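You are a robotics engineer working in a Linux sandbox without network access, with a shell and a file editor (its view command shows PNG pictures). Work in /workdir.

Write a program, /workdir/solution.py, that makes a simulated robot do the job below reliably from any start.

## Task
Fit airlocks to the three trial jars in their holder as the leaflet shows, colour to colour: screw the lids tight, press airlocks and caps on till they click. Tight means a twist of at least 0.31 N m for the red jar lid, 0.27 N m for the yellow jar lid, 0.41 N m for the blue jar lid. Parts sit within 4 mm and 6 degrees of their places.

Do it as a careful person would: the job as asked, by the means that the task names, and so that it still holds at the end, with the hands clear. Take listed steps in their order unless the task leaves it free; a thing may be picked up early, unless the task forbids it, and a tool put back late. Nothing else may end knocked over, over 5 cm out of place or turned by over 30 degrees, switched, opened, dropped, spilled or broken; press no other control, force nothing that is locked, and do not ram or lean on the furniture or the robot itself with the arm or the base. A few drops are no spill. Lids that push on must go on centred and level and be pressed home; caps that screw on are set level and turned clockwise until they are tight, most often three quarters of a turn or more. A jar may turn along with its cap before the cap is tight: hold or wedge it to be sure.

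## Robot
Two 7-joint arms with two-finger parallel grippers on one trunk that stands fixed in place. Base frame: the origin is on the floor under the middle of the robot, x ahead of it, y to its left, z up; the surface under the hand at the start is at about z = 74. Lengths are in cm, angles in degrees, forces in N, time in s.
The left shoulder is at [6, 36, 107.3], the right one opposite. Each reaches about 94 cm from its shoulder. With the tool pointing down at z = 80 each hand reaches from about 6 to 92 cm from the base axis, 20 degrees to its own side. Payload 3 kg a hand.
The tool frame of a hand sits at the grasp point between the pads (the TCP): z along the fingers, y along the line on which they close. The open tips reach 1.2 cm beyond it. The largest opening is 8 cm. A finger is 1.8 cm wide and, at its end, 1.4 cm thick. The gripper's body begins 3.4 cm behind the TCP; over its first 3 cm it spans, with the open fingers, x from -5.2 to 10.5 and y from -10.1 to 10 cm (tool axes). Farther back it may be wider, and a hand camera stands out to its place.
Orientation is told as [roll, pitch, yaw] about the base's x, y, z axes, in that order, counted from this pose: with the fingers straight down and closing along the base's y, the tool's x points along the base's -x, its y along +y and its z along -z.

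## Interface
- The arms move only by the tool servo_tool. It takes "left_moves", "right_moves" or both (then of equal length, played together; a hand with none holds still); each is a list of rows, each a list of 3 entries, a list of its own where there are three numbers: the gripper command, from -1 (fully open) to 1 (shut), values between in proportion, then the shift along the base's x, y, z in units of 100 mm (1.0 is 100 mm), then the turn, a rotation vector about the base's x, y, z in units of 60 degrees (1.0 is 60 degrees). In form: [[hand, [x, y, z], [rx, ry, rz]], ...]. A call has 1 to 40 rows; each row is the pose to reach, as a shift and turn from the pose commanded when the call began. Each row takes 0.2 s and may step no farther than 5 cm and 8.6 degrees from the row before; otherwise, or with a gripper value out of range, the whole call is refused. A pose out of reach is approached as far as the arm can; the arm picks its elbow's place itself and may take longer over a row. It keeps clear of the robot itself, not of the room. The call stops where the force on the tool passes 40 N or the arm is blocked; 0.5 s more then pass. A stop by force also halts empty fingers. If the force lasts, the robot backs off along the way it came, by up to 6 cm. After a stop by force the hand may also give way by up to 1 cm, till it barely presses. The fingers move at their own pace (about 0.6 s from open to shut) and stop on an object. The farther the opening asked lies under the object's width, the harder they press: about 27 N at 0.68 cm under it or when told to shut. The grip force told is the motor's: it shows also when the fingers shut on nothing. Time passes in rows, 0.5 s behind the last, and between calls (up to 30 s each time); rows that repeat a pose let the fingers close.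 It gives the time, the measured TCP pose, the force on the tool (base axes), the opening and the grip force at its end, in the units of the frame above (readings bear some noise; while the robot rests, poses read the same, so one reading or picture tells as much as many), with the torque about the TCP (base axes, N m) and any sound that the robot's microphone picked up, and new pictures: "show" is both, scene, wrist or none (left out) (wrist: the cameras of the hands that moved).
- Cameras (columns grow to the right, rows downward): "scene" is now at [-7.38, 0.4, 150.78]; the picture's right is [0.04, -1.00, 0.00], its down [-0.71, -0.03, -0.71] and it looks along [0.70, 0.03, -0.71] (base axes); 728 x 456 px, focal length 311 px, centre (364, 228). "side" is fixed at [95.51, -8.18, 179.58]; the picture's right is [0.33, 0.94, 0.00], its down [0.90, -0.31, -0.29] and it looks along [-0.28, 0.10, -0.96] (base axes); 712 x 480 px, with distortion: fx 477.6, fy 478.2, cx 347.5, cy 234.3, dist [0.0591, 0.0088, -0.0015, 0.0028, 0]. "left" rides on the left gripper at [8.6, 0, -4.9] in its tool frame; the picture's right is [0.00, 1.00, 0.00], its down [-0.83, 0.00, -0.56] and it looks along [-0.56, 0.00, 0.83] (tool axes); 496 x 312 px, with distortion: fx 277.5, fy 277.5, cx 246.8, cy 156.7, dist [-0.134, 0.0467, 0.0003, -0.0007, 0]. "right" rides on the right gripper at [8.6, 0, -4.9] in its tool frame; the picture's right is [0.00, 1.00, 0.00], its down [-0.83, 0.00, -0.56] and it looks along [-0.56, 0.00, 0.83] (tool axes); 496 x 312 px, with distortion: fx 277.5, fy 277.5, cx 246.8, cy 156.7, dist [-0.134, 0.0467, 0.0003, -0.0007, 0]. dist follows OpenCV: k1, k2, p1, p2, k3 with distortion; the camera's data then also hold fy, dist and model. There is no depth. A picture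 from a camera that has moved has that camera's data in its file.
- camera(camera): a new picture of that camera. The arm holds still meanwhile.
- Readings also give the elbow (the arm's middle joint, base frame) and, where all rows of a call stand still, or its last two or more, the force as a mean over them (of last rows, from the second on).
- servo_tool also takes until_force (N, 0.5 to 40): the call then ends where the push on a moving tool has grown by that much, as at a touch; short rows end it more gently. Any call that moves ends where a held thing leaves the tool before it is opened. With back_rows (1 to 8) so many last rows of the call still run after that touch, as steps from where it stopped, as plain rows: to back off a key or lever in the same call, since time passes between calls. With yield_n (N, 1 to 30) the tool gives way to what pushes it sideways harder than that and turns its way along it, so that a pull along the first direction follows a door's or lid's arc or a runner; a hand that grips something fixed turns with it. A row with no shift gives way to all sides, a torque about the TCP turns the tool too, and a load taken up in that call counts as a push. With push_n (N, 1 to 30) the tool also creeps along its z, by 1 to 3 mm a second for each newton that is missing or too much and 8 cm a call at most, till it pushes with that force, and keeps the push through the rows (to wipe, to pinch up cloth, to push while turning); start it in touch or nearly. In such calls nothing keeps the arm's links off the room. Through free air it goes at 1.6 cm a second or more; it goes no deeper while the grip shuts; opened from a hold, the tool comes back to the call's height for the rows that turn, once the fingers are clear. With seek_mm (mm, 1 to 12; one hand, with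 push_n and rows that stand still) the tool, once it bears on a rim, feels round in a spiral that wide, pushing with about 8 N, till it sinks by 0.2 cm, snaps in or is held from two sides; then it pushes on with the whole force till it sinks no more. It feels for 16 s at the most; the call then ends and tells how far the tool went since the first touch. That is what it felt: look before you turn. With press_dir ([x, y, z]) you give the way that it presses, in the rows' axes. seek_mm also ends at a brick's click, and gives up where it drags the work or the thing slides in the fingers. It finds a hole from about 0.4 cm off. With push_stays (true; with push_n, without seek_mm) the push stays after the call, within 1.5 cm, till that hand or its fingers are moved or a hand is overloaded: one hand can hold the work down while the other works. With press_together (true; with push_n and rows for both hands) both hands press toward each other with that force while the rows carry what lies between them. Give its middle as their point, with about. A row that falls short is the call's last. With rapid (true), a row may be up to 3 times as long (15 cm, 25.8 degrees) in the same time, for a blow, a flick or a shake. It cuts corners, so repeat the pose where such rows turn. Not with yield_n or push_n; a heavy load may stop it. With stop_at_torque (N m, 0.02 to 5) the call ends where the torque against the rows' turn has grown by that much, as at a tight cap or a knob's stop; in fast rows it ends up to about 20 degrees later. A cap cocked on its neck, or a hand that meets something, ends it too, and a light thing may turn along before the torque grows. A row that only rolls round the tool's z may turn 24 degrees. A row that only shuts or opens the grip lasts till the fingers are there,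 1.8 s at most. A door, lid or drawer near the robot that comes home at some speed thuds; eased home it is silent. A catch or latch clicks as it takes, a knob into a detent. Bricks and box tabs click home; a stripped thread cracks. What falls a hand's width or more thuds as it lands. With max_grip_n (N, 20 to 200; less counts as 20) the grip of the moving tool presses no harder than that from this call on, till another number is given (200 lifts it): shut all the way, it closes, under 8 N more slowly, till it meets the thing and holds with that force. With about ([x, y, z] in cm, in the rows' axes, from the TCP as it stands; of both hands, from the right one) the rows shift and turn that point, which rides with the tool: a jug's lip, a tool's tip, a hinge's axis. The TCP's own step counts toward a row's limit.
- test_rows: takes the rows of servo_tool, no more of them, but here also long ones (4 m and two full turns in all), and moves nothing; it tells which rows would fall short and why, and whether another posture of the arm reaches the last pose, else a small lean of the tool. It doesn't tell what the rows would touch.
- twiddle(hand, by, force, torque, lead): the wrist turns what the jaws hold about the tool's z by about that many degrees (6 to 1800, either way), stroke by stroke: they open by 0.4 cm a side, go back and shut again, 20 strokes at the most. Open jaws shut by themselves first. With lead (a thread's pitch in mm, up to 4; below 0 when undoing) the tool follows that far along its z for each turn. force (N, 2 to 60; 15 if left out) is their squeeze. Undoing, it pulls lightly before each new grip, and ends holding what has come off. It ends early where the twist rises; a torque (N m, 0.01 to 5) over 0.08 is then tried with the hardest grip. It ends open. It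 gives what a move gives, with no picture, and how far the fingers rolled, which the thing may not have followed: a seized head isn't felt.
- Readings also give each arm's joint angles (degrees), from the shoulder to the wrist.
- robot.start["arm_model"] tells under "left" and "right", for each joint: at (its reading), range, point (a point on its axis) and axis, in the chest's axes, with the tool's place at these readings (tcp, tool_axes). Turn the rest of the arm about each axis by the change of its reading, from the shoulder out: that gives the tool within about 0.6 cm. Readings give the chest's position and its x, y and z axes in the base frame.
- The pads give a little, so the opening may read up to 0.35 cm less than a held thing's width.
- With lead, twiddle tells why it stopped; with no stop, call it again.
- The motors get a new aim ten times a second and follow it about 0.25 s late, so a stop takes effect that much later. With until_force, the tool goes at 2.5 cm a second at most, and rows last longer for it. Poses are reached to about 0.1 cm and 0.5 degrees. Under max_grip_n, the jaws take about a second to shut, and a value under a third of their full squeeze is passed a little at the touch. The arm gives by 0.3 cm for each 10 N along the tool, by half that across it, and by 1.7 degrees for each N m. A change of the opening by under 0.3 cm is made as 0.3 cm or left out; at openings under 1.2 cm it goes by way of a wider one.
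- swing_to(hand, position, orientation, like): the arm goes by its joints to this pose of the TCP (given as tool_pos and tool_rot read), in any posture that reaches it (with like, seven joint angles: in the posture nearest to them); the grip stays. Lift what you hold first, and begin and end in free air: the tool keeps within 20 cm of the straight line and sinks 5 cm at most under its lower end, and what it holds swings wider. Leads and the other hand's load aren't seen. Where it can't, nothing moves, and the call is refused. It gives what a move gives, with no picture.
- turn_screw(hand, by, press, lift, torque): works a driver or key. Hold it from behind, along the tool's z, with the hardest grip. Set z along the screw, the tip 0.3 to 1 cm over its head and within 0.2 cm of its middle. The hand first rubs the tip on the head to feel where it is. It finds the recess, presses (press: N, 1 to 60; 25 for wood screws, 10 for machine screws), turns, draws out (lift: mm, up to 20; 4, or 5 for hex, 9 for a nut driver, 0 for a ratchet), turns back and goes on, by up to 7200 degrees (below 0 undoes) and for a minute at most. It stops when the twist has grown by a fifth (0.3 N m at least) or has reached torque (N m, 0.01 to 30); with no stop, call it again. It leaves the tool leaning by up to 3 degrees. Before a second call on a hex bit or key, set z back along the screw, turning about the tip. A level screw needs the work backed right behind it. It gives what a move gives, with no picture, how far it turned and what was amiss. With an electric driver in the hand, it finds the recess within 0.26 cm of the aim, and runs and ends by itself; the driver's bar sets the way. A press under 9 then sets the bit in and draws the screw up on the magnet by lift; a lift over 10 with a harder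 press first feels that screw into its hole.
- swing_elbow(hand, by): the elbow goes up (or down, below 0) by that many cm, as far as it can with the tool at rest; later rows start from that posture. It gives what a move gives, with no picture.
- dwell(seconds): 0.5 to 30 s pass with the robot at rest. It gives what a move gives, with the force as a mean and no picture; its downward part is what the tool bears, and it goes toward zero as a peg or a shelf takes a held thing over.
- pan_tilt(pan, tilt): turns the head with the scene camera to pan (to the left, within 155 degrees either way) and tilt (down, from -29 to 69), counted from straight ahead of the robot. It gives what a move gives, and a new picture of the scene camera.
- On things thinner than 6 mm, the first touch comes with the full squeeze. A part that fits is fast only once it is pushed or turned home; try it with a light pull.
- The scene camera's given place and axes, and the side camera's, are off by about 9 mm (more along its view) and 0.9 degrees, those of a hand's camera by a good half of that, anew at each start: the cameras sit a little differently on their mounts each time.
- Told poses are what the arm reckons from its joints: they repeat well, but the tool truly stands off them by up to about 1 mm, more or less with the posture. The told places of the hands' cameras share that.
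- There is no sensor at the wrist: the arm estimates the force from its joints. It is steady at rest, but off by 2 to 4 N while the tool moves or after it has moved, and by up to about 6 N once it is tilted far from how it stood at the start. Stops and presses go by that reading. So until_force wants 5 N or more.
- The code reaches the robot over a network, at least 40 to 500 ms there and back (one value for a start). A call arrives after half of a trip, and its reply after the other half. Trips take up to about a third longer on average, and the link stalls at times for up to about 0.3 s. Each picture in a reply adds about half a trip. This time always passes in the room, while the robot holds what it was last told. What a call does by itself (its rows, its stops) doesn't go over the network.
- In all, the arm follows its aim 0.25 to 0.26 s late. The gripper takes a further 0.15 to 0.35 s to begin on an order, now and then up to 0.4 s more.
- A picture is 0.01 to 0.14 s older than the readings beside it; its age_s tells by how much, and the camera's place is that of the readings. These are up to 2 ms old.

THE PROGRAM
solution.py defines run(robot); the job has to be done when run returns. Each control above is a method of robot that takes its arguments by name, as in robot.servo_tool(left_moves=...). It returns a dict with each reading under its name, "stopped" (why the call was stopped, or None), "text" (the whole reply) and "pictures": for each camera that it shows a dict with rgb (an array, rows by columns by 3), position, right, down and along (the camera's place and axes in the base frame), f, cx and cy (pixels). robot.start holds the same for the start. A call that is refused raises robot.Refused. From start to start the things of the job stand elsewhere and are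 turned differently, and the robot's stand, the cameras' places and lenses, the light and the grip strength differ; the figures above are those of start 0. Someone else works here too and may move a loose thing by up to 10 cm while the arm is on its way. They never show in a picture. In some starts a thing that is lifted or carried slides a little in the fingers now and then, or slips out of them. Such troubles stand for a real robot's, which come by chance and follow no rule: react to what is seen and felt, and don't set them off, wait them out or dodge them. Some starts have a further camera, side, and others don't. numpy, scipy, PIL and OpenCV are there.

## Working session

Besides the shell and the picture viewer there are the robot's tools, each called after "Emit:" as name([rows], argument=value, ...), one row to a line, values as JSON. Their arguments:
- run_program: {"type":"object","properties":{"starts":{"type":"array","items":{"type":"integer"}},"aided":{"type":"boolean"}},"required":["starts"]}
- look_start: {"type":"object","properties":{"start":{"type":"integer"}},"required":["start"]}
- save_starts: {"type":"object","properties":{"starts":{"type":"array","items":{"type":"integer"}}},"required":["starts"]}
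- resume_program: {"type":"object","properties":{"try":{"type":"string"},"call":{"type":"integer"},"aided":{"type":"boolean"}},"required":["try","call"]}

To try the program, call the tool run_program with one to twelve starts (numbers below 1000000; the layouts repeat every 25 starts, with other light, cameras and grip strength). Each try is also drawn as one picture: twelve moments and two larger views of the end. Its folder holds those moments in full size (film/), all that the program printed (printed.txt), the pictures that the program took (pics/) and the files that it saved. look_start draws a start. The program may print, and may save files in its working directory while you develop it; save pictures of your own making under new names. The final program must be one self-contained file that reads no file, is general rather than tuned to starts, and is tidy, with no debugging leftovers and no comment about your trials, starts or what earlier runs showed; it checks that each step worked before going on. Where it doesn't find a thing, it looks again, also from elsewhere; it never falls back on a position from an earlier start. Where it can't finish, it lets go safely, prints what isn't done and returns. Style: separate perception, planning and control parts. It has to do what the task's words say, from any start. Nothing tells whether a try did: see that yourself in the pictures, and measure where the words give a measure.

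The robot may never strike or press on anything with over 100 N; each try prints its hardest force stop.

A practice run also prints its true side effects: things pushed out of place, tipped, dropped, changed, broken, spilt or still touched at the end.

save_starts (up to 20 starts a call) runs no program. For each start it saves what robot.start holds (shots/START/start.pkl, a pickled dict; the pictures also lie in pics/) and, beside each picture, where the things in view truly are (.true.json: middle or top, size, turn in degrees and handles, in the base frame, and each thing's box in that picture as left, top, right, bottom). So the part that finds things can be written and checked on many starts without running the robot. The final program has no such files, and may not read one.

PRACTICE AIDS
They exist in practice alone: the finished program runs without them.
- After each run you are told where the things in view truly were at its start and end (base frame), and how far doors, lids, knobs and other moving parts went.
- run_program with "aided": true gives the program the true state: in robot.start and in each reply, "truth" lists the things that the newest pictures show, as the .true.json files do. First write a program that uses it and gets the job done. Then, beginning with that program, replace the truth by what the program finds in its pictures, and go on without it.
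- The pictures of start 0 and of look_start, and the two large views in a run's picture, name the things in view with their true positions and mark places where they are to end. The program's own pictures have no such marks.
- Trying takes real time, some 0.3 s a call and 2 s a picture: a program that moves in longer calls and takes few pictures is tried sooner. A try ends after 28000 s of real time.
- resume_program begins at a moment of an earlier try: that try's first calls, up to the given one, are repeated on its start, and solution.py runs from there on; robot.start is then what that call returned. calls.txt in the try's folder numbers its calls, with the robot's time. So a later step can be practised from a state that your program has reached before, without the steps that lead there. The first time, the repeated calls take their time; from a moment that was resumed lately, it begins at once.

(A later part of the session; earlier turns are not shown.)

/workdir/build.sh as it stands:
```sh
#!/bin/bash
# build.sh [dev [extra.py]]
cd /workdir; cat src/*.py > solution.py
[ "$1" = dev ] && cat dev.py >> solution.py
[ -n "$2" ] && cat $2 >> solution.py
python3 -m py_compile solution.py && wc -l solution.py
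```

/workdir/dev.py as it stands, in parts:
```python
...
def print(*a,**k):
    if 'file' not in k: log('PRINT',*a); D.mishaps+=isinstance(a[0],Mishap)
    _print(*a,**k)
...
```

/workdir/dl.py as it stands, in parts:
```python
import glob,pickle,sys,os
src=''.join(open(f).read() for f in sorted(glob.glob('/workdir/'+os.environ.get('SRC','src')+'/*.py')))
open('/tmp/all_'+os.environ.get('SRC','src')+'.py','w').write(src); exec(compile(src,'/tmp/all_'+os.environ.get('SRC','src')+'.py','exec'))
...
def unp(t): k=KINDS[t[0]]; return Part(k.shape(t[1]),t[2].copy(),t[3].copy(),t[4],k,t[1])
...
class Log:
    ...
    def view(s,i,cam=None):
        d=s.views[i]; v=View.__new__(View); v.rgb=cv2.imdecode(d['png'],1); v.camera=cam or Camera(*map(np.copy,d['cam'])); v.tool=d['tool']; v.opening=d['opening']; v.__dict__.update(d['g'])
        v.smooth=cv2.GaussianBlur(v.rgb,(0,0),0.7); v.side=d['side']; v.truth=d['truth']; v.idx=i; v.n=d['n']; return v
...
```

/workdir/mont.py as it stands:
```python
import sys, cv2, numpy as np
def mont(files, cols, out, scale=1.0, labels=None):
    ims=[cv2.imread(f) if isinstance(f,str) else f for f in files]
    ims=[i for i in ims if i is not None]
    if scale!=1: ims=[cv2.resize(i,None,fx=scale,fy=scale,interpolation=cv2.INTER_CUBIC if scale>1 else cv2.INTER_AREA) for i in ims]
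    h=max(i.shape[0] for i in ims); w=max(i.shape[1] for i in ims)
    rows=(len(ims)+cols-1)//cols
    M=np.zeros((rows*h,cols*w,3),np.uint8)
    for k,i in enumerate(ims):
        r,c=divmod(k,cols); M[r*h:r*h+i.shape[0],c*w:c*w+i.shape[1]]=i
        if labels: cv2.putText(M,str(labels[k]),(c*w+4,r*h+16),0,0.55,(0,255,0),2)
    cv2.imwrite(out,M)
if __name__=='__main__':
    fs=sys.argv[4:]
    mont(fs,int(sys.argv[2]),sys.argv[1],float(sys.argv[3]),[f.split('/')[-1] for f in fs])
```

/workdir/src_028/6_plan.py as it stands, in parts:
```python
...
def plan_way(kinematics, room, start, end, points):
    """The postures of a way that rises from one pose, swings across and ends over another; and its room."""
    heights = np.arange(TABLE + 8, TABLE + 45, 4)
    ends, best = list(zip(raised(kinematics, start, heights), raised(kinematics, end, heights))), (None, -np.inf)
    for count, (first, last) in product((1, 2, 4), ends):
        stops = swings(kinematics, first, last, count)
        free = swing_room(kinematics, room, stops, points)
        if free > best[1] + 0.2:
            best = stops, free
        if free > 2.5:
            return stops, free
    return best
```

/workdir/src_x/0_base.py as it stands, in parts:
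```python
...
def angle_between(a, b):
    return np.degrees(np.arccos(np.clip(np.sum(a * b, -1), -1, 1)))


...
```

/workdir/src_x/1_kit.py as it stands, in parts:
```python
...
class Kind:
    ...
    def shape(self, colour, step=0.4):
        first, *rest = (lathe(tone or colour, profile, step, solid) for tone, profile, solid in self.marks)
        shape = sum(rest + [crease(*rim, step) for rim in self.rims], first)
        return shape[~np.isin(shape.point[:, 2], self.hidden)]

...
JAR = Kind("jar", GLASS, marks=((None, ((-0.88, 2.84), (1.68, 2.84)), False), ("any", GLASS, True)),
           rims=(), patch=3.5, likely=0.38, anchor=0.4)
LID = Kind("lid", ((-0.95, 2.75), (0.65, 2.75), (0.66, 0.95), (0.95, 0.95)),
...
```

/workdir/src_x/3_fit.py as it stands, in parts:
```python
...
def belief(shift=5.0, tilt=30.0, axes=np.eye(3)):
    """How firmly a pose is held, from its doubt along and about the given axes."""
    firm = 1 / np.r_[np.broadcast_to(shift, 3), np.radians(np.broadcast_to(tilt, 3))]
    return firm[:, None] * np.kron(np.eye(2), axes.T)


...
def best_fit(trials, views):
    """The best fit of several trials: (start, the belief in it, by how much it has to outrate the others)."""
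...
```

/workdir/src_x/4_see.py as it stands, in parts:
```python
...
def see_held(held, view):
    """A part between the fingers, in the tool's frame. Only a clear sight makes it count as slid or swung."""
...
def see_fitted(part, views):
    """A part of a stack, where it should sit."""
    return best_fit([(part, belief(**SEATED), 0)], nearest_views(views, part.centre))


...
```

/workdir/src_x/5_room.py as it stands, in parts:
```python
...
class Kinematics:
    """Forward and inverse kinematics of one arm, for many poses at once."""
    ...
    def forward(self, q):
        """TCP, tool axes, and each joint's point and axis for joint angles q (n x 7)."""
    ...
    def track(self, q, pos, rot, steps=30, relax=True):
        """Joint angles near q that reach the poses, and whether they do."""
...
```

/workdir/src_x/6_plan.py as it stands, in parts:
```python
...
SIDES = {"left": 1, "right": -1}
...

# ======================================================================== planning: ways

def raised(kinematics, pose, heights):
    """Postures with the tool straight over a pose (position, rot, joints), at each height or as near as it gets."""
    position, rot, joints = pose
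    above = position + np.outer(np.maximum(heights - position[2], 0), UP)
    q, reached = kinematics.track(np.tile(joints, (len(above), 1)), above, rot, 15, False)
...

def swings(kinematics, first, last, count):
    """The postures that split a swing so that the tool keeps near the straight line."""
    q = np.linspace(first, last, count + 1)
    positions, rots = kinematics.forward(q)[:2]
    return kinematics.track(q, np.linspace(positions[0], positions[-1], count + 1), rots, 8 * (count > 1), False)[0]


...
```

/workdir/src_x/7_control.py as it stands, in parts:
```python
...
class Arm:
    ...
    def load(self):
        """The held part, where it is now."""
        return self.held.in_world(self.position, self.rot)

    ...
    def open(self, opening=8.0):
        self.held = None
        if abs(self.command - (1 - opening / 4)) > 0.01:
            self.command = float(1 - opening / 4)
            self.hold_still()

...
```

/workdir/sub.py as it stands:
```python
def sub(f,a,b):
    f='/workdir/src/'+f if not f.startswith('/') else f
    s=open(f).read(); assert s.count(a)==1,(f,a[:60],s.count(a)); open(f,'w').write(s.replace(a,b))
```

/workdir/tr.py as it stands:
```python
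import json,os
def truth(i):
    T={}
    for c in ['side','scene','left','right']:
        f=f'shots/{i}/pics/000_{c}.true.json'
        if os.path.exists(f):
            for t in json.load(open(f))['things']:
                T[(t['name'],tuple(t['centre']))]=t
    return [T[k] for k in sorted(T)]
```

```bash
cd /workdir; export OMP_NUM_THREADS=1 OPENBLAS_NUM_THREADS=1
cat > /tmp/e2.py <<'EOF'
import sys; sys.path.insert(0,'/workdir')
from sub import sub
sub('6_plan.py','''def swings(kinematics, first, last, count):
    """The postures that split a swing so that the tool keeps near the straight line."""
    q = np.linspace(first, last, count + 1)
    positions, rots = kinematics.forward(q)[:2]
    return kinematics.track(q, np.linspace(positions[0], positions[-1], count + 1), rots, 8 * (count > 1), False)[0]
''','''def swings(kinematics, first, last, count):
    """The postures after the first that split a swing so that the tool keeps near the straight line."""
    q = np.linspace(first, last, count + 1)
    positions, rots = kinematics.forward(q)[:2]
    return kinematics.track(q, np.linspace(positions[0], positions[-1], count + 1), rots, 8 * (count > 1), False)[0][1:]
''')
sub('6_plan.py','''    for count, (first, last) in product((1, 2, 4), ends):
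        stops = swings(kinematics, first, last, count)
''','''    for detour, count, (first, last) in product(([], [UNFOLDED]), (1, 2, 4), ends):
        if detour and best[1] > 1.0:
            break
        stops = np.vstack([first, *(swings(kinematics, *leg, count) for leg in pairwise([first, *detour, last]))])
''')
sub('6_plan.py','''# ======================================================================== planning: ways

''','''# ======================================================================== planning: ways

UNFOLDED = np.radians([0, 15, 0, 100, 0, 65, -45])  # a posture high over the bench, for ways out of awkward ones


''')
EOF
python3 /tmp/e2.py; python3 t54.py; python3 - <<'EOF'
from dl import *
st=pickle.load(open('shots/0/start.pkl','rb'))
for s in SIDES: K=Kinematics(st,s); print(K.forward(UNFOLDED)[0],np.degrees(K.low[6]),np.degrees(K.high[6]))
EOF
```

```text
right [ 48. -32.  98.] 3.0/2 (0.1s) 3.0/2 (0.1s) 2.6/2 (0.1s) 3.0/1 (0.0s) 3.0/2 (0.0s)
right [ 57. -15.  98.] 3.0/4 (0.2s) 3.0/4 (0.4s) 3.0/2 (0.1s) 3.0/4 (0.1s) 3.0/2 (0.0s)
left [50. 32. 90.] 2.7/4 (0.4s) 3.0/4 (0.3s) 3.0/1 (0.1s) 2.3/4 (0.5s) 3.0/2 (0.0s)
right [ 52. -40.  86.] 3.0/4 (0.2s) 2.9/2 (0.1s) 2.7/2 (0.1s) 3.0/1 (0.0s) 3.0/1 (0.0s)
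left [ 46.  25. 110.] 3.0/2 (0.2s) 2.6/2 (0.1s) 3.0/2 (0.0s) 3.0/4 (0.2s) 3.0/4 (0.2s)
left [ 46.  31. 109.] 3.0/1 (0.1s) 3.0/2 (0.2s) 3.0/2 (0.0s) 3.0/4 (0.2s) 3.0/4 (0.2s)
right [ 42. -42. 108.] 3.0/4 (0.2s) 2.6/2 (0.1s) 2.6/2 (0.1s) 3.0/1 (0.0s) 3.0/4 (0.2s)
left [ 73.  37. 105.] 3.0/4 (0.2s) 3.0/2 (0.1s) 3.0/2 (0.1s) 3.0/2 (0.1s) 3.0/1 (0.0s)
right [ 51. -26.  89.] 2.7/2 (0.1s) 3.0/2 (0.1s) 2.6/1 (0.0s) 2.5/4 (0.5s) 3.0/2 (0.0s)
[[ 69.22  36.03 106.23]] -209.0 119.0
[[ 69.26 -35.95 106.23]] -209.0 119.0
```

```bash
cd /workdir; export OMP_NUM_THREADS=1 OPENBLAS_NUM_THREADS=1
cat > t55.py <<'EOF'
"""jar model with rims: ratings and moves on logged views"""
from dl import *
K2=replace(JAR,rims=((5.4,2.3),(5.4,2.08)))
import collections; acc=collections.defaultdict(list)
for run in sys.argv[1:]:
    L=Log(run)
    for tag,pr,r,i in L.recs:
        if pr[0]!='jar': continue
        v=L.view(i); o=[]
        for K in (JAR,K2):
            p=replace(unp(pr),shape=K.shape(pr[1]))
            if tag=='held': s=see_held(p,v)
            elif tag=='fitted': s=see_fitted(p,[v])
            else: s=best_fit([(unp(r) if K is JAR else replace(unp(r),shape=K.shape(pr[1])),belief((0.5,0.5,0.01),(0.1,0.1,10)),0)],[v])
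            o.append(s)
        acc[tag].append((o[0].rating,o[1].rating,np.linalg.norm(o[0].centre-o[1].centre),angle_between(o[0].axis,o[1].axis)))
        if acc[tag][-1][2]>.25 or o[0].rating-o[1].rating>.12: print(run,tag,i,np.array(acc[tag][-1]))
for t,a in acc.items():
    a=np.array(a); print(t,len(a),'median',np.median(a,0),'min',a.min(0)[:2],'p90',np.percentile(a,90,0)[2:])
EOF
(python3 t55.py $(cd runs; ls -d 028_*) > /tmp/a.txt &) ; python3 t55.py $(cd runs; ls -d 027_*); sleep 5; cat /tmp/a.txt
```

```text
027_start225 rest 27 [0.28 0.3  0.31 0.  ]
rest 35 median [0.76 0.72 0.01 0.01] min [0.21 0.2 ] p90 [0.02 0.03]
held 33 median [0.83 0.83 0.   0.  ] min [0.58 0.63] p90 [0.01 0.09]
fitted 34 median [0.65 0.66 0.01 0.09] min [0. 0.] p90 [0.02 0.15]
028_start237 held 28 [0.66 0.54 0.97 2.05]
rest 35 median [0.75 0.71 0.01 0.01] min [0.68 0.64] p90 [0.02 0.02]
held 37 median [0.82 0.82 0.   0.  ] min [0.48 0.51] p90 [0.06 0.67]
fitted 36 median [0.65 0.66 0.01 0.09] min [0. 0.] p90 [0.02 0.14]
```

```bash
cd /workdir; export OMP_NUM_THREADS=1 OPENBLAS_NUM_THREADS=1
grep -h -E "^      (red|yellow|blue) jar r" runs/02[5-8]*/dev.txt | awk '{print $3}' | sort | uniq -c | head -8; grep -h -E "fitted v[0-9]+\+[0-9]+ (red|yellow|blue) jar" runs/02[5-8]*/dev.txt | sed -E 's/.* jar (r[0-9.]+) .*/\1/' | sort | uniq -c | head -12
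python3 - <<'EOF'
from sub import sub
sub('1_kit.py','''           rims=(), patch=3.5, likely=0.38, anchor=0.4)''','''           rims=((5.4, 2.3), (5.4, 2.08)), patch=3.5, likely=0.38, anchor=0.4)''')
EOF
ls t*.py | tr '\n' ' '; grep -l find_parts t*.py
```

```text
      3 r0.63
      1 r0.64
      6 r0.65
      9 r0.66
      6 r0.67
     14 r0.68
     10 r0.69
     13 r0.70
     10 r0.00
      1 r0.53
      1 r0.57
      2 r0.58
      2 r0.59
      3 r0.60
      4 r0.61
      9 r0.62
      9 r0.63
     12 r0.64
     18 r0.65
     13 r0.66
t1.py t10.py t11.py t12.py t13.py t14.py t15.py t16.py t17.py t18.py t19.py t2.py t20.py t21.py t22.py t23.py t24.py t25.py t26.py t27.py t28.py t29.py t3.py t30.py t31.py t32.py t33.py t34.py t35.py t36.py t37.py t38.py t39.py t4.py t40.py t41.py t42.py t43.py t44.py t45.py t46.py t47.py t48.py t49.py t5.py t50.py t51.py t52.py t53.py t54.py t55.py t6.py t7.py t8.py t9.py taps.py tr.py t21.py
t35.py
t42.py
t5.py
```

```bash
cd /workdir; grep -h -E "PRINT .*slipped out" runs/02[1-8]*/dev.txt | sed -E 's/.*PRINT the [a-z]+ ([a-z]+) slipped.*/\1/' | sort | uniq -c; ls -d runs/02[1-8]* | wc -l; grep -l -E "PRINT .*slipped out" runs/02[1-8]*/dev.txt | wc -l; grep -E "PRINT .*(lid|cap) slipped out" runs/02[1-8]*/dev.txt | cut -c1-120; echo; grep -h "PRINT" runs/02[3-8]*/dev.txt | grep -v "stack:" | sed -E 's/^\[[^]]*\] PRINT //; s/(red|yellow|blue|white|left|right) //g; s/[0-9.]+/N/g' | cut -c1-70 | sort | uniq -c | sort -rn
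```

```text
     10 airlock
      2 cap
      2 float
      3 jar
      3 lid
71
15
runs/021_start101/dev.txt:[160 314s w579] PRINT the blue lid slipped out of the left hand
runs/021_start119/dev.txt:[169 296s w536] PRINT the blue lid slipped out of the left hand
runs/022_start124/dev.txt:[55 108s w187] PRINT the red cap slipped out of the right hand
runs/028_start235/dev.txt:[483 880s w1734] PRINT the red cap slipped out of the left hand
runs/028_start238/dev.txt:[156 295s w493] PRINT the red lid slipped out of the left hand

      8 the airlock isn't where it was
      5 the jar isn't where it was
      5 no airlock for the stack is found and in reach
      4 the cap isn't where it was
      3 the jar slipped out of the hand
      3 the airlock slipped out of the hand
      2 the lid isn't where it was
      2 the float slipped out of the hand
      2 the arm's swing fell short: stopped (hand): the force on the tool pass
      1 the lid slipped out of the hand
      1 the jaws stopped at N cm instead of N cm
      1 the jar doesn't go into its seat
      1 the hand met something on its way to the airlock
      1 the hand fell short: None
      1 the float isn't where it was
      1 the cap slipped out of the hand
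      1 the airlock doesn't click
      1 no clear way for the hand to [ N -N  N]
      1 DEV CAP [N, N, N]
```

```bash
cd /workdir; export OMP_NUM_THREADS=1 OPENBLAS_NUM_THREADS=1; (timeout 560 python3 mock.py 1 0 2 4 6 8 10 12 14 > /tmp/m1.txt 2>&1 &); timeout 560 python3 mock.py 1 1 3 5 7 9 13 15 17 > /tmp/m2.txt 2>&1; sleep 8; cat /tmp/m1.txt /tmp/m2.txt | cut -c1-260
```

```text
0 1 50s plan 42s calls 335 STAGE cap(12,-15) 0.5 | STAGE float(20,-17) 2.3 | STAGE jar(27,27) 2.2 | STAGE airlock(30,-32) 4.5 w6.1 skew
2 1 57s plan 50s calls 332 STAGE cap(11,-10) 0.5 | STAGE airlock(18,-9) 1.0 | STAGE airlock(10,-25) 2.7 w6.1 | STAGE airlock(17,-26) 3.1 w6.5
4 1 31s plan 24s calls 310 STAGE cap(17,-5) 0.5 | STAGE airlock(11,-16) 1.3
6 1 114s plan 102s calls 334 STAGE cap(12,-5) 0.6 | STAGE airlock(16,-16) 2.3 w6.5 | STAGE airlock(28,-35) 2.3 w6.5 | STAGE float(21,-24) 1.2
8 1 269s plan 244s calls 345 STAGE cap(9,-19) 0.8 | STAGE airlock(15,-15) 1.5 | STAGE airlock(17,-24) 2.4 w6.1 | STAGE airlock(10,-32) 1.9 w6.5 | STAGE float(14,-36) 0.9
1 1 57s plan 50s calls 335 STAGE jar(28,32) 1.7 | STAGE airlock(20,4) 2.3 w6.5 | STAGE airlock(28,-29) 3.2 w6.5 | STAGE cap(6,-19) 0.2
3 1 105s plan 96s calls 343 STAGE cap(-10,-5) 1.4 | STAGE cap(16,-10) 0.6 | STAGE jar(28,33) 1.6 | STAGE airlock(17,-26) 3.1 w6.1 | STAGE airlock(21,-17) 3.0 w6.1
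5 1 47s plan 40s calls 316 STAGE lid(-11,28) 0.8 | STAGE airlock(17,-17) 1.8 w6.5 | STAGE airlock(8,-29) 0.8
7 1 297s plan 267s calls 317 STAGE cap(10,-2) 0.5 | STAGE airlock(18,-30) 2.0 | STAGE float(20,-17) 1.9
```

```bash
cd /workdir; export OMP_NUM_THREADS=1 OPENBLAS_NUM_THREADS=1; ps aux --sort=-%cpu | head -5 | cut -c1-150; (SRC=src_028 timeout 400 python3 mock.py 1 7 > /tmp/m1.txt 2>&1 &); timeout 400 python3 mock.py 1 7 > /tmp/m2.txt 2>&1; sleep 8; cat /tmp/m1.txt /tmp/m2.txt | cut -c1-260
```

```text
USER       PID %CPU %MEM    VSZ   RSS TTY      STAT START   TIME COMMAND
agent    11498 62.5  0.1   7112  4204 ?        R    22:39   0:00 ps aux --sort=-%cpu
agent    11500  6.6  0.0   7696  3396 ?        S    22:39   0:00 cut -c1-150
root      8115  0.4  0.0      0     0 ?        I    18:20   1:08 [kdamond.0]
7 1 235s plan 214s calls 315 STAGE cap(10,-2) 0.5 | STAGE airlock(18,-30) 2.0 | STAGE float(20,-17) 1.9
7 1 241s plan 220s calls 317 STAGE cap(10,-2) 0.5 | STAGE airlock(18,-30) 2.0 | STAGE float(20,-17) 1.9
```

```bash
cd /workdir; export OMP_NUM_THREADS=1 OPENBLAS_NUM_THREADS=1; timeout 500 python3 -m cProfile -o /tmp/p.out mock.py 1 7 | cut -c1-100; python3 -c "
import pstats; p=pstats.Stats('/tmp/p.out'); p.sort_stats('cumulative').print_stats(22)" | grep -E "all.py|mock" | cut -c1-130; grep -h "PLAN" runs/028_*/dev.txt | sed -E 's/.*PLAN ([0-9.]+)s.*/\1/' | sort -rn | head -8 | tr '\n' ' '; grep -h END runs/028_*/dev.txt
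```

```text
7 1 272s plan 250s calls 317 STAGE cap(10,-2) 0.5 | STAGE airlock(18,-30) 2.0 | STAGE float(20,-17) 
        1    0.003    0.003  273.197  273.197 mock.py:1(<module>)
        1    0.000    0.000  271.714  271.714 mock.py:59(main)
        1    0.001    0.001  271.443  271.443 /tmp/all.py:2106(work)
       18    0.003    0.000  267.353   14.853 /tmp/all.py:2073(carry)
   412/60    0.063    0.000  255.564    4.259 /tmp/all.py:1274(best_stance)
       18    0.001    0.000  250.294   13.905 mock.py:70(plan)
       18    0.001    0.000  250.293   13.905 /tmp/all.py:2061(plan)
       23    0.017    0.001  238.788   10.382 /tmp/all.py:1339(plan_taking)
     2288    0.019    0.000  204.299    0.089 /tmp/all.py:1346(<lambda>)
      352    0.159    0.000  204.280    0.580 /tmp/all.py:1341(cost_of_release)
       37    0.000    0.000  130.987    3.540 /tmp/all.py:2035(plan_move)
      471    1.923    0.004  114.017    0.242 /tmp/all.py:1239(with_room)
     4548    3.263    0.001  111.330    0.024 /tmp/all.py:1110(hand_room)
       34    0.002    0.000  107.926    3.174 /tmp/all.py:2044(plan_fit)
     2496   29.488    0.012  107.787    0.043 /tmp/all.py:1007(track)
      524    0.244    0.000  104.386    0.199 /tmp/all.py:1258(within_reach)
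    22708   22.924    0.001   92.267    0.004 /tmp/all.py:1096(distance)
      558    0.089    0.000   77.761    0.139 /tmp/all.py:1028(solve)
    35558   33.295    0.001   43.318    0.001 /tmp/all.py:974(forward)
    22708   24.430    0.001   39.969    0.002 /tmp/all.py:1088(leaflet_distance)
       99    0.718    0.007   37.093    0.375 /tmp/all.py:1321(set_down)
31.7 29.8 23.5 21.7 18.6 17.8 17.1 15.6 [514 936s w1828] END cpu 103 MB 327
[566 1080s w1945] END cpu 104 MB 327
[542 1014s w1785] END cpu 73 MB 328
[552 1135s w2050] END cpu 96 MB 327
[490 845s w1607] END cpu 74 MB 327
[473 832s w1630] END cpu 71 MB 328
[441 884s w1616] END cpu 89 MB 328
[470 1017s w1818] END cpu 122 MB 328
[500 1093s w1911] END cpu 100 MB 327
[683 1419s w2323] END cpu 117 MB 327
```

```bash
cd /workdir; ./build.sh dev; cp -r src src_029
```

```text
2267 solution.py
```

Emit:
run_program(starts=[236,245,246,247,248,249,251,252,253,254])

```text
start 236: the program ran to its end; ended at 2417 s after 966 calls; force stops 0; side effects: none; picture: runs/029_start236/film.png
truly, at the start (base frame, cm): red trial jar middle [73.2, -1.1, 80.4], turned -51.0 degrees; white float middle [64.5, -23.0, 76.6], turned -90.0 degrees; yellow trial jar middle [76.4, 28.6, 80.4], turned -106.0 degrees; white float middle [64.5, -29.0, 76.6], turned -90.0 degrees; blue trial jar middle [72.6, 12.5, 80.4], turned 140.0 degrees; white float middle [64.4, -32.9, 76.6], turned 127.0 degrees; red jar lid middle [63.5, 25.0, 75.9], turned -90.0 degrees; red airlock middle [81.0, -28.5, 75.6], turned 94.0 degrees; red airlock cap middle [69.3, -10.2, 75.6], turned -166.0 degrees; yellow jar lid middle [63.5, 16.0, 75.9], turned -90.0 degrees; yellow airlock middle [94.0, -23.5, 76.0], turned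 -68.0 degrees; yellow airlock cap middle [59.5, -34.7, 75.6], turned 174.0 degrees; blue jar lid middle [52.5, 29.0, 75.8], turned 57.0 degrees; blue airlock middle [71.8, -17.7, 76.7], turned 77.0 degrees; blue airlock cap middle [42.6, -14.2, 74.6], turned 98.0 degrees; jar holder middle [59.0, -4.0, 76.8], turned -90.0 degrees
truly, at the end (base frame, cm): red trial jar middle [59.9, 5.3, 81.4], turned -26.0 degrees; white float middle [64.5, -23.0, 76.6], turned -90.0 degrees; yellow trial jar middle [59.7, -4.1, 81.4], turned 93.0 degrees; white float middle [59.8, -13.2, 90.8], turned 134.0 degrees; blue trial jar middle [59.9, -13.4, 81.4], turned -159.0 degrees; white float middle [60.1, 5.4, 90.8], turned -73.0 degrees; red jar lid middle [59.9, 5.3, 86.6], turned 171.0 degrees; red airlock middle [59.9, 5.3, 89.6], turned -100.0 degrees; red airlock cap middle [59.9, 5.3, 93.2], turned -34.0 degrees; yellow jar lid middle [59.7, -4.1, 86.6], turned 169.0 degrees; yellow airlock middle [93.9, -23.3, 76.0], turned -68.0 degrees; yellow airlock cap middle [59.4, -25.4, 75.6], turned 167.0 degrees; blue jar lid middle [59.9, -13.4, 86.6], turned -76.0 degrees; blue airlock middle [59.9, -13.4, 89.6], turned -35.0 degrees; blue airlock cap middle [59.9, -13.4, 93.2], turned -23.0 degrees; straining cloth middle [62.0, -55.1, 76.0], its own corners [[58.6, -49.5, 74.1], [57.1, -59.5, 74.1], [64.2, -63.0, 74.1], [67.8, -45.5, 74.1]], 29% lying open
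no airlock for the yellow stack is found and in reach
no airlock for the yellow stack is found and in reach
no airlock for the yellow stack is found and in reach
no airlock for the yellow stack is found and in reach
no airlock for the yellow stack is found and in reach
red stack: done
yellow stack: not done: airlock, float, cap
blue stack: done

start 245: the program ran to its end; ended at 1283 s after 582 calls; force stops 0; side effects: none; picture: runs/029_start245/film.png
truly, at the start (base frame, cm): red trial jar middle [75.2, 3.8, 80.4], turned -20.0 degrees; white float middle [79.2, -21.2, 75.0], turned 90.0 degrees; yellow trial jar middle [79.9, 31.2, 79.4], turned -30.0 degrees; white float middle [78.9, -28.6, 75.0], turned -89.0 degrees; blue trial jar middle [76.6, 21.1, 80.4], turned 172.0 degrees; white float middle [66.3, -31.6, 76.6], turned -107.0 degrees; red jar lid middle [62.8, 34.2, 75.9], turned -134.0 degrees; red airlock middle [68.7, -23.7, 78.2], turned -139.0 degrees; red airlock cap middle [73.8, -12.5, 75.6], turned -115.0 degrees; yellow jar lid middle [66.9, 20.3, 75.9], turned -96.0 degrees; yellow airlock middle [65.7, -23.6, 76.6], turned 4.0 degrees; yellow airlock cap middle [56.8, -29.1, 75.6], turned -39.0 degrees; blue jar lid middle [55.5, 25.5, 75.9], turned -90.0 degrees; blue airlock middle [65.6, -16.9, 76.7], turned -178.0 degrees; blue airlock cap middle [62.2, -36.4, 74.6], turned 89.0 degrees; jar holder middle [59.0, 1.0, 76.8], turned -90.0 degrees
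truly, at the end (base frame, cm): red trial jar middle [59.9, 10.4, 81.4], turned 163.0 degrees; white float middle [59.9, 10.5, 90.8], turned -42.0 degrees; yellow trial jar middle [59.9, 1.0, 81.4], turned -50.0 degrees; white float middle [59.9, -8.6, 90.8], turned 98.0 degrees; blue trial jar middle [59.8, -8.5, 81.4], turned -102.0 degrees; white float middle [59.8, 0.9, 90.8], turned -24.0 degrees; red jar lid middle [59.9, 10.4, 86.6], turned -26.0 degrees; red airlock middle [59.9, 10.4, 89.6], turned 95.0 degrees; red airlock cap middle [59.9, 10.4, 93.2], turned -124.0 degrees; yellow jar lid middle [59.9, 1.0, 86.6], turned -173.0 degrees; yellow airlock middle [59.9, 1.0, 89.6], turned 8.0 degrees; yellow airlock cap middle [59.9, 1.0, 93.2], turned 111.0 degrees; blue jar lid middle [59.8, -8.5, 86.6], turned -44.0 degrees; blue airlock middle [59.8, -8.5, 89.6], turned -32.0 degrees; blue airlock cap middle [59.8, -8.5, 93.2], turned -114.0 degrees; straining cloth middle [62.0, -50.1, 76.0], its own corners [[58.6, -44.5, 74.1], [57.1, -54.5, 74.1], [64.2, -58.0, 74.1], [67.8, -40.5, 74.1]], 29% lying open
the hand met something on its way to the blue airlock
the red airlock isn't where it was
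the red airlock isn't where it was
red stack: done
yellow stack: done
blue stack: done

start 246: the program ran to its end; ended at 923 s after 472 calls; force stops 0; side effects: none; picture: runs/029_start246/film.png
truly, at the start (base frame, cm): red trial jar middle [82.5, 12.0, 80.4], turned -90.0 degrees; white float middle [82.4, -14.2, 76.6], turned -149.0 degrees; yellow trial jar middle [90.3, 31.1, 79.4], turned -83.0 degrees; white float middle [74.5, -24.0, 76.6], turned -90.0 degrees; blue trial jar middle [81.6, 19.1, 80.4], turned -177.0 degrees; white float middle [76.8, -27.8, 76.6], turned -29.0 degrees; red jar lid middle [73.1, 34.4, 75.9], turned 149.0 degrees; red airlock middle [83.0, -24.0, 79.3], turned -90.0 degrees; red airlock cap middle [82.5, -7.0, 75.6], turned -90.0 degrees; yellow jar lid middle [73.5, 21.0, 75.9], turned -90.0 degrees; yellow airlock middle [83.0, -30.0, 79.3], turned -90.0 degrees; yellow airlock cap middle [55.0, -11.0, 74.6], turned -2.0 degrees; blue jar lid middle [62.0, 28.8, 75.9], turned -47.0 degrees; blue airlock middle [85.7, 1.0, 76.6], turned -52.0 degrees; blue airlock cap middle [63.9, -36.6, 74.6], turned -172.0 degrees; jar holder middle [69.0, 1.0, 76.8], turned -90.0 degrees
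truly, at the end (base frame, cm): red trial jar middle [69.7, 10.7, 81.4], turned -51.0 degrees; white float middle [69.6, 10.6, 90.8], turned 150.0 degrees; yellow trial jar middle [70.0, 0.9, 81.4], turned 86.0 degrees; white float middle [70.0, -8.4, 90.8], turned 0.0 degrees; blue trial jar middle [70.0, -8.4, 81.4], turned 145.0 degrees; white float middle [69.9, 0.8, 90.8], turned 55.0 degrees; red jar lid middle [69.7, 10.7, 86.6], turned -43.0 degrees; red airlock middle [69.7, 10.7, 89.6], turned 172.0 degrees; red airlock cap middle [69.7, 10.7, 93.2], turned -49.0 degrees; yellow jar lid middle [70.0, 0.9, 86.6], turned -163.0 degrees; yellow airlock middle [70.0, 0.9, 89.6], turned -52.0 degrees; yellow airlock cap middle [70.0, 0.9, 93.2], turned -23.0 degrees; blue jar lid middle [70.0, -8.4, 86.6], turned 159.0 degrees; blue airlock middle [70.0, -8.4, 89.6], turned -46.0 degrees; blue airlock cap middle [70.0, -8.4, 93.2], turned -19.0 degrees
the red jar isn't where it was
the red lid slipped out of the left hand
red stack: done
yellow stack: done
blue stack: done

start 247: the program ran to its end; ended at 858 s after 413 calls; force stops 0; side effects: none; picture: runs/029_start247/film.png
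truly, at the start (base frame, cm): red trial jar middle [80.2, 8.3, 80.4], turned -168.0 degrees; white float middle [78.7, -0.1, 76.6], turned 164.0 degrees; yellow trial jar middle [80.0, 37.9, 79.4], turned -125.0 degrees; white float middle [72.4, -24.6, 76.6], turned -98.0 degrees; blue trial jar middle [80.5, 19.3, 80.4], turned -3.0 degrees; white float middle [73.3, -32.7, 76.6], turned 138.0 degrees; red jar lid middle [69.5, 29.3, 75.9], turned -101.0 degrees; red airlock middle [83.2, -22.1, 77.3], turned -98.0 degrees; red airlock cap middle [69.3, -18.6, 75.6], turned 4.0 degrees; yellow jar lid middle [68.5, 21.0, 75.9], turned -90.0 degrees; yellow airlock middle [78.0, -30.0, 79.3], turned -90.0 degrees; yellow airlock cap middle [62.3, -18.7, 75.6], turned 65.0 degrees; blue jar lid middle [61.5, 34.8, 75.9], turned -106.0 degrees; blue airlock middle [73.3, -13.5, 76.6], turned 23.0 degrees; blue airlock cap middle [64.5, -33.9, 75.3], turned -113.0 degrees; jar holder middle [64.0, 1.0, 76.8], turned -90.0 degrees
truly, at the end (base frame, cm): red trial jar middle [64.9, 10.4, 81.4], turned 23.0 degrees; white float middle [64.6, 0.9, 90.8], turned 13.0 degrees; yellow trial jar middle [64.7, 0.9, 81.4], turned -155.0 degrees; white float middle [65.0, 10.4, 90.8], turned 90.0 degrees; blue trial jar middle [64.7, -8.6, 81.4], turned -39.0 degrees; white float middle [64.8, -8.6, 90.8], turned -110.0 degrees; red jar lid middle [64.9, 10.4, 86.6], turned 176.0 degrees; red airlock middle [64.9, 10.4, 89.6], turned 29.0 degrees; red airlock cap middle [64.9, 10.4, 93.2], turned -169.0 degrees; yellow jar lid middle [64.7, 0.9, 86.6], turned -174.0 degrees; yellow airlock middle [64.7, 0.9, 89.6], turned -22.0 degrees; yellow airlock cap middle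 [64.7, 0.9, 93.2], turned 140.0 degrees; blue jar lid middle [64.7, -8.6, 86.6], turned 77.0 degrees; blue airlock middle [64.7, -8.6, 89.6], turned -65.0 degrees; blue airlock cap middle [64.7, -8.6, 93.2], turned 150.0 degrees
red stack: done
yellow stack: done
blue stack: done

start 248: the program ran to its end; ended at 948 s after 506 calls; force stops 0; side effects: none; picture: runs/029_start248/film.png
truly, at the start (base frame, cm): red trial jar middle [78.4, -3.5, 80.4], turned -102.0 degrees; white float middle [72.7, -16.4, 76.6], turned -29.0 degrees; yellow trial jar middle [78.2, 28.2, 80.4], turned 90.0 degrees; white float middle [70.6, -27.7, 76.6], turned -43.0 degrees; blue trial jar middle [77.9, 4.8, 80.4], turned 75.0 degrees; white float middle [71.1, -34.6, 76.6], turned 123.0 degrees; red jar lid middle [66.7, 25.3, 75.9], turned -88.0 degrees; red airlock middle [78.0, -29.0, 79.3], turned -90.0 degrees; red airlock cap middle [77.5, -12.0, 75.6], turned -90.0 degrees; yellow jar lid middle [68.5, 16.0, 75.9], turned -90.0 degrees; yellow airlock middle [78.0, -35.0, 79.3], turned -90.0 degrees; yellow airlock cap middle [55.0, -17.2, 75.2], turned -90.0 degrees; blue jar lid middle [56.1, 24.2, 75.9], turned 107.0 degrees; blue airlock middle [77.6, -17.3, 76.6], turned -72.0 degrees; blue airlock cap middle [60.2, -38.4, 75.5], turned 127.0 degrees; jar holder middle [64.0, -4.0, 76.8], turned -90.0 degrees
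truly, at the end (base frame, cm): red trial jar middle [64.9, 5.3, 81.4], turned -76.0 degrees; white float middle [65.0, 5.3, 90.8], turned 151.0 degrees; yellow trial jar middle [64.8, -4.1, 81.4], turned -51.0 degrees; white float middle [65.0, -13.4, 90.8], turned 166.0 degrees; blue trial jar middle [64.9, -13.4, 81.4], turned -90.0 degrees; white float middle [64.7, -4.2, 90.8], turned -154.0 degrees; red jar lid middle [64.9, 5.3, 86.6], turned -179.0 degrees; red airlock middle [64.9, 5.3, 89.6], turned 30.0 degrees; red airlock cap middle [64.9, 5.3, 93.2], turned -90.0 degrees; yellow jar lid middle [64.8, -4.1, 86.6], turned -176.0 degrees; yellow airlock middle [64.8, -4.1, 89.6], turned -90.0 degrees; yellow airlock cap middle [64.8, -4.1, 93.2], turned -130.0 degrees; blue jar lid middle [64.9, -13.4, 86.6], turned 90.0 degrees; blue airlock middle [64.9, -13.4, 89.6], turned -46.0 degrees; blue airlock cap middle [64.9, -13.4, 93.2], turned 163.0 degrees; straining cloth middle [67.0, -55.1, 76.0], its own corners [[63.6, -49.5, 74.1], [62.1, -59.5, 74.1], [69.2, -63.0, 74.1], [72.8, -45.5, 74.1]], 29% lying open
the blue lid slipped out of the right hand
the red airlock slipped out of the right hand
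the yellow cap isn't where it was
red stack: done
yellow stack: done
blue stack: done

start 249: the program ran to its end; ended at 900 s after 493 calls; force stops 0; side effects: none; picture: runs/029_start249/film.png
truly, at the start (base frame, cm): red trial jar middle [72.5, 2.0, 80.4], turned -90.0 degrees; white float middle [76.0, -10.0, 76.6], turned -113.0 degrees; yellow trial jar middle [76.6, 33.8, 76.7], turned 0.0 degrees; white float middle [79.0, -31.2, 75.0], turned -86.0 degrees; blue trial jar middle [72.5, 11.0, 80.4], turned -90.0 degrees; white float middle [64.8, -35.4, 76.6], turned 4.0 degrees; red jar lid middle [63.5, 20.0, 75.9], turned -90.0 degrees; red airlock middle [80.7, -39.7, 75.6], turned -1.0 degrees; red airlock cap middle [70.8, -13.6, 75.6], turned 76.0 degrees; yellow jar lid middle [69.6, -5.8, 75.9], turned -68.0 degrees; yellow airlock middle [69.9, -41.2, 76.6], turned -88.0 degrees; yellow airlock cap middle [44.9, -20.4, 74.6], turned 34.0 degrees; blue jar lid middle [47.6, 21.3, 75.0], turned -104.0 degrees; blue airlock middle [73.1, -24.0, 76.6], turned 11.0 degrees; blue airlock cap middle [58.9, -32.2, 75.6], turned -71.0 degrees; jar holder middle [59.0, -9.0, 76.8], turned -90.0 degrees
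truly, at the end (base frame, cm): red trial jar middle [59.7, 0.5, 81.4], turned -154.0 degrees; white float middle [59.7, -9.0, 90.8], turned -24.0 degrees; yellow trial jar middle [59.8, -8.9, 81.4], turned 128.0 degrees; white float middle [59.9, 0.7, 90.8], turned 172.0 degrees; blue trial jar middle [60.0, -18.4, 81.4], turned -26.0 degrees; white float middle [59.9, -18.6, 90.8], turned -18.0 degrees; red jar lid middle [59.7, 0.5, 86.6], turned -157.0 degrees; red airlock middle [59.7, 0.5, 89.6], turned 84.0 degrees; red airlock cap middle [59.7, 0.5, 93.2], turned -119.0 degrees; yellow jar lid middle [59.8, -8.9, 86.6], turned 94.0 degrees; yellow airlock middle [59.8, -8.9, 89.6], turned -37.0 degrees; yellow airlock cap middle [59.8, -8.9, 93.2], turned 27.0 degrees; blue jar lid middle [60.0, -18.4, 86.6], turned 46.0 degrees; blue airlock middle [60.0, -18.4, 89.6], turned -158.0 degrees; blue airlock cap middle [60.0, -18.4, 93.2], turned -123.0 degrees; straining cloth middle [62.0, -60.1, 76.0], its own corners [[58.6, -54.5, 74.1], [57.1, -64.5, 74.1], [64.2, -68.0, 74.1], [67.8, -50.5, 74.1]], 29% lying open
red stack: done
yellow stack: done
blue stack: done

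start 251: the program ran to its end; ended at 1097 s after 515 calls; force stops 0; side effects: none; picture: runs/029_start251/film.png
truly, at the start (base frame, cm): red trial jar middle [74.5, 22.1, 80.4], turned -114.0 degrees; white float middle [75.3, 12.9, 76.6], turned 106.0 degrees; yellow trial jar middle [91.9, 42.6, 76.8], turned 90.0 degrees; white float middle [71.1, -17.3, 76.6], turned 119.0 degrees; blue trial jar middle [77.5, 31.0, 80.4], turned -90.0 degrees; white float middle [69.2, -25.1, 75.0], turned -178.0 degrees; red jar lid middle [67.1, 45.4, 75.9], turned -114.0 degrees; red airlock middle [91.9, -17.7, 75.7], turned 178.0 degrees; red airlock cap middle [70.1, -8.0, 75.6], turned -107.0 degrees; yellow jar lid middle [68.5, 31.0, 75.9], turned -90.0 degrees; yellow airlock middle [77.1, -30.7, 75.7], turned 88.0 degrees; yellow airlock cap middle [51.6, 4.0, 74.6], turned 162.0 degrees; blue jar lid middle [57.3, 39.4, 75.9], turned 174.0 degrees; blue airlock middle [84.4, 15.1, 75.9], turned -27.0 degrees; blue airlock cap middle [62.9, -14.6, 75.6], turned 83.0 degrees; jar holder middle [64.0, 11.0, 76.8], turned -90.0 degrees
truly, at the end (base frame, cm): red trial jar middle [64.9, 20.7, 81.4], turned 72.0 degrees; white float middle [64.9, 11.1, 90.8], turned 107.0 degrees; yellow trial jar middle [64.8, 11.0, 81.4], turned 51.0 degrees; white float middle [64.9, 20.6, 90.8], turned -23.0 degrees; blue trial jar middle [64.9, 1.6, 81.4], turned 1.0 degrees; white float middle [65.0, 1.4, 90.8], turned 106.0 degrees; red jar lid middle [64.9, 20.7, 86.6], turned 9.0 degrees; red airlock middle [64.9, 20.7, 89.6], turned 52.0 degrees; red airlock cap middle [64.9, 20.7, 93.2], turned -155.0 degrees; yellow jar lid middle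 [64.8, 11.0, 86.6], turned -162.0 degrees; yellow airlock middle [64.8, 11.0, 89.6], turned 73.0 degrees; yellow airlock cap middle [64.8, 11.0, 93.2], turned -56.0 degrees; blue jar lid middle [64.9, 1.6, 86.6], turned -125.0 degrees; blue airlock middle [64.9, 1.6, 89.6], turned 135.0 degrees; blue airlock cap middle [64.9, 1.6, 93.2], turned 68.0 degrees
the red cap isn't where it was
red stack: done
yellow stack: done
blue stack: done

start 252: the program ran to its end; ended at 1045 s after 491 calls; force stops 0; side effects: none; picture: runs/029_start252/film.png
truly, at the start (base frame, cm): red trial jar middle [75.2, 2.2, 80.4], turned -97.0 degrees; white float middle [83.1, -18.7, 75.6], turned -134.0 degrees; yellow trial jar middle [87.1, 30.7, 79.4], turned 114.0 degrees; white float middle [69.5, -24.0, 76.6], turned -90.0 degrees; blue trial jar middle [76.2, 10.5, 80.4], turned -146.0 degrees; white float middle [83.4, -34.2, 75.0], turned -128.0 degrees; red jar lid middle [66.8, 30.7, 75.9], turned 66.0 degrees; red airlock middle [74.5, -24.4, 76.7], turned -178.0 degrees; red airlock cap middle [75.3, -9.5, 75.6], turned 118.0 degrees; yellow jar lid middle [70.5, 21.0, 75.9], turned 99.0 degrees; yellow airlock middle [81.4, -25.3, 76.6], turned 166.0 degrees; yellow airlock cap middle [67.3, -40.0, 74.6], turned 101.0 degrees; blue jar lid middle [57.3, 31.5, 75.9], turned -44.0 degrees; blue airlock middle [82.4, -7.8, 76.6], turned -7.0 degrees; blue airlock cap middle [60.8, -17.6, 75.6], turned 97.0 degrees; jar holder middle [64.0, 1.0, 76.8], turned -90.0 degrees
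truly, at the end (base frame, cm): red trial jar middle [65.0, 10.5, 81.4], turned -162.0 degrees; white float middle [64.8, 10.5, 90.8], turned 22.0 degrees; yellow trial jar middle [65.0, 0.9, 81.4], turned -32.0 degrees; white float middle [64.9, 0.9, 90.8], turned -1.0 degrees; blue trial jar middle [64.9, -8.5, 81.4], turned -77.0 degrees; white float middle [65.0, -8.6, 90.8], turned 83.0 degrees; red jar lid middle [65.0, 10.5, 86.6], turned -127.0 degrees; red airlock middle [65.0, 10.5, 89.6], turned -100.0 degrees; red airlock cap middle [65.0, 10.5, 93.2], turned -146.0 degrees; yellow jar lid middle [65.0, 0.9, 86.6], turned -100.0 degrees; yellow airlock middle [65.0, 0.9, 89.6], turned -77.0 degrees; yellow airlock cap middle [65.0, 0.9, 93.2], turned 175.0 degrees; blue jar lid middle [64.9, -8.5, 86.6], turned -10.0 degrees; blue airlock middle [64.9, -8.5, 89.6], turned -135.0 degrees; blue airlock cap middle [64.9, -8.5, 93.2], turned -165.0 degrees
red stack: done
yellow stack: done
blue stack: done

start 253: the program ran to its end; ended at 1112 s after 530 calls; force stops 0; side effects: none; picture: runs/029_start253/film.png
truly, at the start (base frame, cm): red trial jar middle [70.8, 7.3, 80.4], turned -139.0 degrees; white float middle [67.2, -7.9, 76.6], turned 139.0 degrees; yellow trial jar middle [86.5, 38.8, 76.8], turned -86.0 degrees; white float middle [67.7, -16.7, 76.6], turned 39.0 degrees; blue trial jar middle [72.5, 23.1, 80.4], turned -33.0 degrees; white float middle [67.6, -25.1, 76.6], turned -157.0 degrees; red jar lid middle [63.5, 35.0, 75.9], turned -90.0 degrees; red airlock middle [76.4, -19.7, 76.6], turned 164.0 degrees; red airlock cap middle [74.5, -4.2, 75.6], turned -87.0 degrees; yellow jar lid middle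 [63.5, 26.0, 75.9], turned -90.0 degrees; yellow airlock middle [76.8, -35.1, 75.7], turned 80.0 degrees; yellow airlock cap middle [55.3, -28.9, 75.3], turned -107.0 degrees; blue jar lid middle [52.3, 33.9, 75.9], turned -49.0 degrees; blue airlock middle [80.1, -10.9, 75.6], turned 0.0 degrees; blue airlock cap middle [49.5, 1.0, 75.1], turned -12.0 degrees; jar holder middle [59.0, 6.0, 76.8], turned -90.0 degrees
truly, at the end (base frame, cm): red trial jar middle [59.8, 15.3, 81.4], turned 149.0 degrees; white float middle [59.9, 15.3, 90.8], turned 133.0 degrees; yellow trial jar middle [59.9, 6.1, 81.4], turned 176.0 degrees; white float middle [59.9, 6.1, 90.8], turned -100.0 degrees; blue trial jar middle [60.0, -3.5, 81.4], turned -77.0 degrees; white float middle [60.1, -3.6, 90.8], turned -173.0 degrees; red jar lid middle [59.8, 15.3, 86.6], turned 155.0 degrees; red airlock middle [59.8, 15.3, 89.6], turned 53.0 degrees; red airlock cap middle [59.8, 15.3, 93.2], turned 123.0 degrees; yellow jar lid middle [59.9, 6.1, 86.6], turned -160.0 degrees; yellow airlock middle [59.9, 6.1, 89.6], turned -173.0 degrees; yellow airlock cap middle [59.9, 6.1, 93.2], turned 144.0 degrees; blue jar lid middle [60.0, -3.5, 86.6], turned 5.0 degrees; blue airlock middle [60.0, -3.5, 89.6], turned 12.0 degrees; blue airlock cap middle [60.0, -3.5, 93.2], turned 154.0 degrees; straining cloth middle [62.0, -45.1, 76.0], its own corners [[58.6, -39.5, 74.1], [57.1, -49.5, 74.1], [64.2, -53.0, 74.1], [67.8, -35.5, 74.1]], 29% lying open
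the red jar isn't where it was
the blue airlock slipped out of the left hand
red stack: done
yellow stack: done
blue stack: done

start 254: the program ran to its end; ended at 935 s after 463 calls; force stops 0; side effects: none; picture: runs/029_start254/film.png
truly, at the start (base frame, cm): red trial jar middle [71.8, 5.3, 80.4], turned -1.0 degrees; white float middle [67.7, -9.1, 76.6], turned 12.0 degrees; yellow trial jar middle [73.3, 44.9, 76.8], turned -5.0 degrees; white float middle [68.1, -22.7, 76.6], turned 121.0 degrees; blue trial jar middle [75.1, 20.7, 80.4], turned -23.0 degrees; white float middle [64.9, -35.1, 75.0], turned 176.0 degrees; red jar lid middle [63.5, 30.0, 75.9], turned -90.0 degrees; red airlock middle [73.0, -24.0, 79.3], turned -90.0 degrees; red airlock cap middle [76.3, -4.3, 75.6], turned 121.0 degrees; yellow jar lid middle [63.5, 21.0, 75.9], turned -90.0 degrees; yellow airlock middle [73.2, -38.8, 75.7], turned -90.0 degrees; yellow airlock cap middle [60.6, -23.1, 75.6], turned -28.0 degrees; blue jar lid middle [55.2, 27.8, 75.9], turned 98.0 degrees; blue airlock middle [70.1, -15.3, 76.6], turned -104.0 degrees; blue airlock cap middle [45.9, -3.9, 74.6], turned -128.0 degrees; jar holder middle [59.0, 1.0, 76.8], turned -90.0 degrees
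truly, at the end (base frame, cm): red trial jar middle [59.9, 10.4, 81.4], turned 173.0 degrees; white float middle [59.8, 10.4, 90.8], turned -177.0 degrees; yellow trial jar middle [59.8, 0.9, 81.4], turned 22.0 degrees; white float middle [59.8, 0.8, 90.8], turned -14.0 degrees; blue trial jar middle [59.9, -8.5, 81.4], turned -76.0 degrees; white float middle [59.9, -8.6, 90.8], turned 98.0 degrees; red jar lid middle [59.9, 10.4, 86.6], turned 44.0 degrees; red airlock middle [59.9, 10.4, 89.6], turned -38.0 degrees; red airlock cap middle [59.9, 10.4, 93.2], turned -172.0 degrees; yellow jar lid middle [59.8, 0.9, 86.6], turned -117.0 degrees; yellow airlock middle [59.8, 0.9, 89.6], turned 130.0 degrees; yellow airlock cap middle [59.8, 0.9, 93.2], turned -103.0 degrees; blue jar lid middle [59.9, -8.5, 86.6], turned 164.0 degrees; blue airlock middle [59.9, -8.5, 89.6], turned 47.0 degrees; blue airlock cap middle [59.9, -8.5, 93.2], turned -165.0 degrees; straining cloth middle [62.0, -50.1, 76.0], its own corners [[58.6, -44.5, 74.1], [57.1, -54.5, 74.1], [64.2, -58.0, 74.1], [67.8, -40.5, 74.1]], 29% lying open
red stack: done
yellow stack: done
blue stack: done
```

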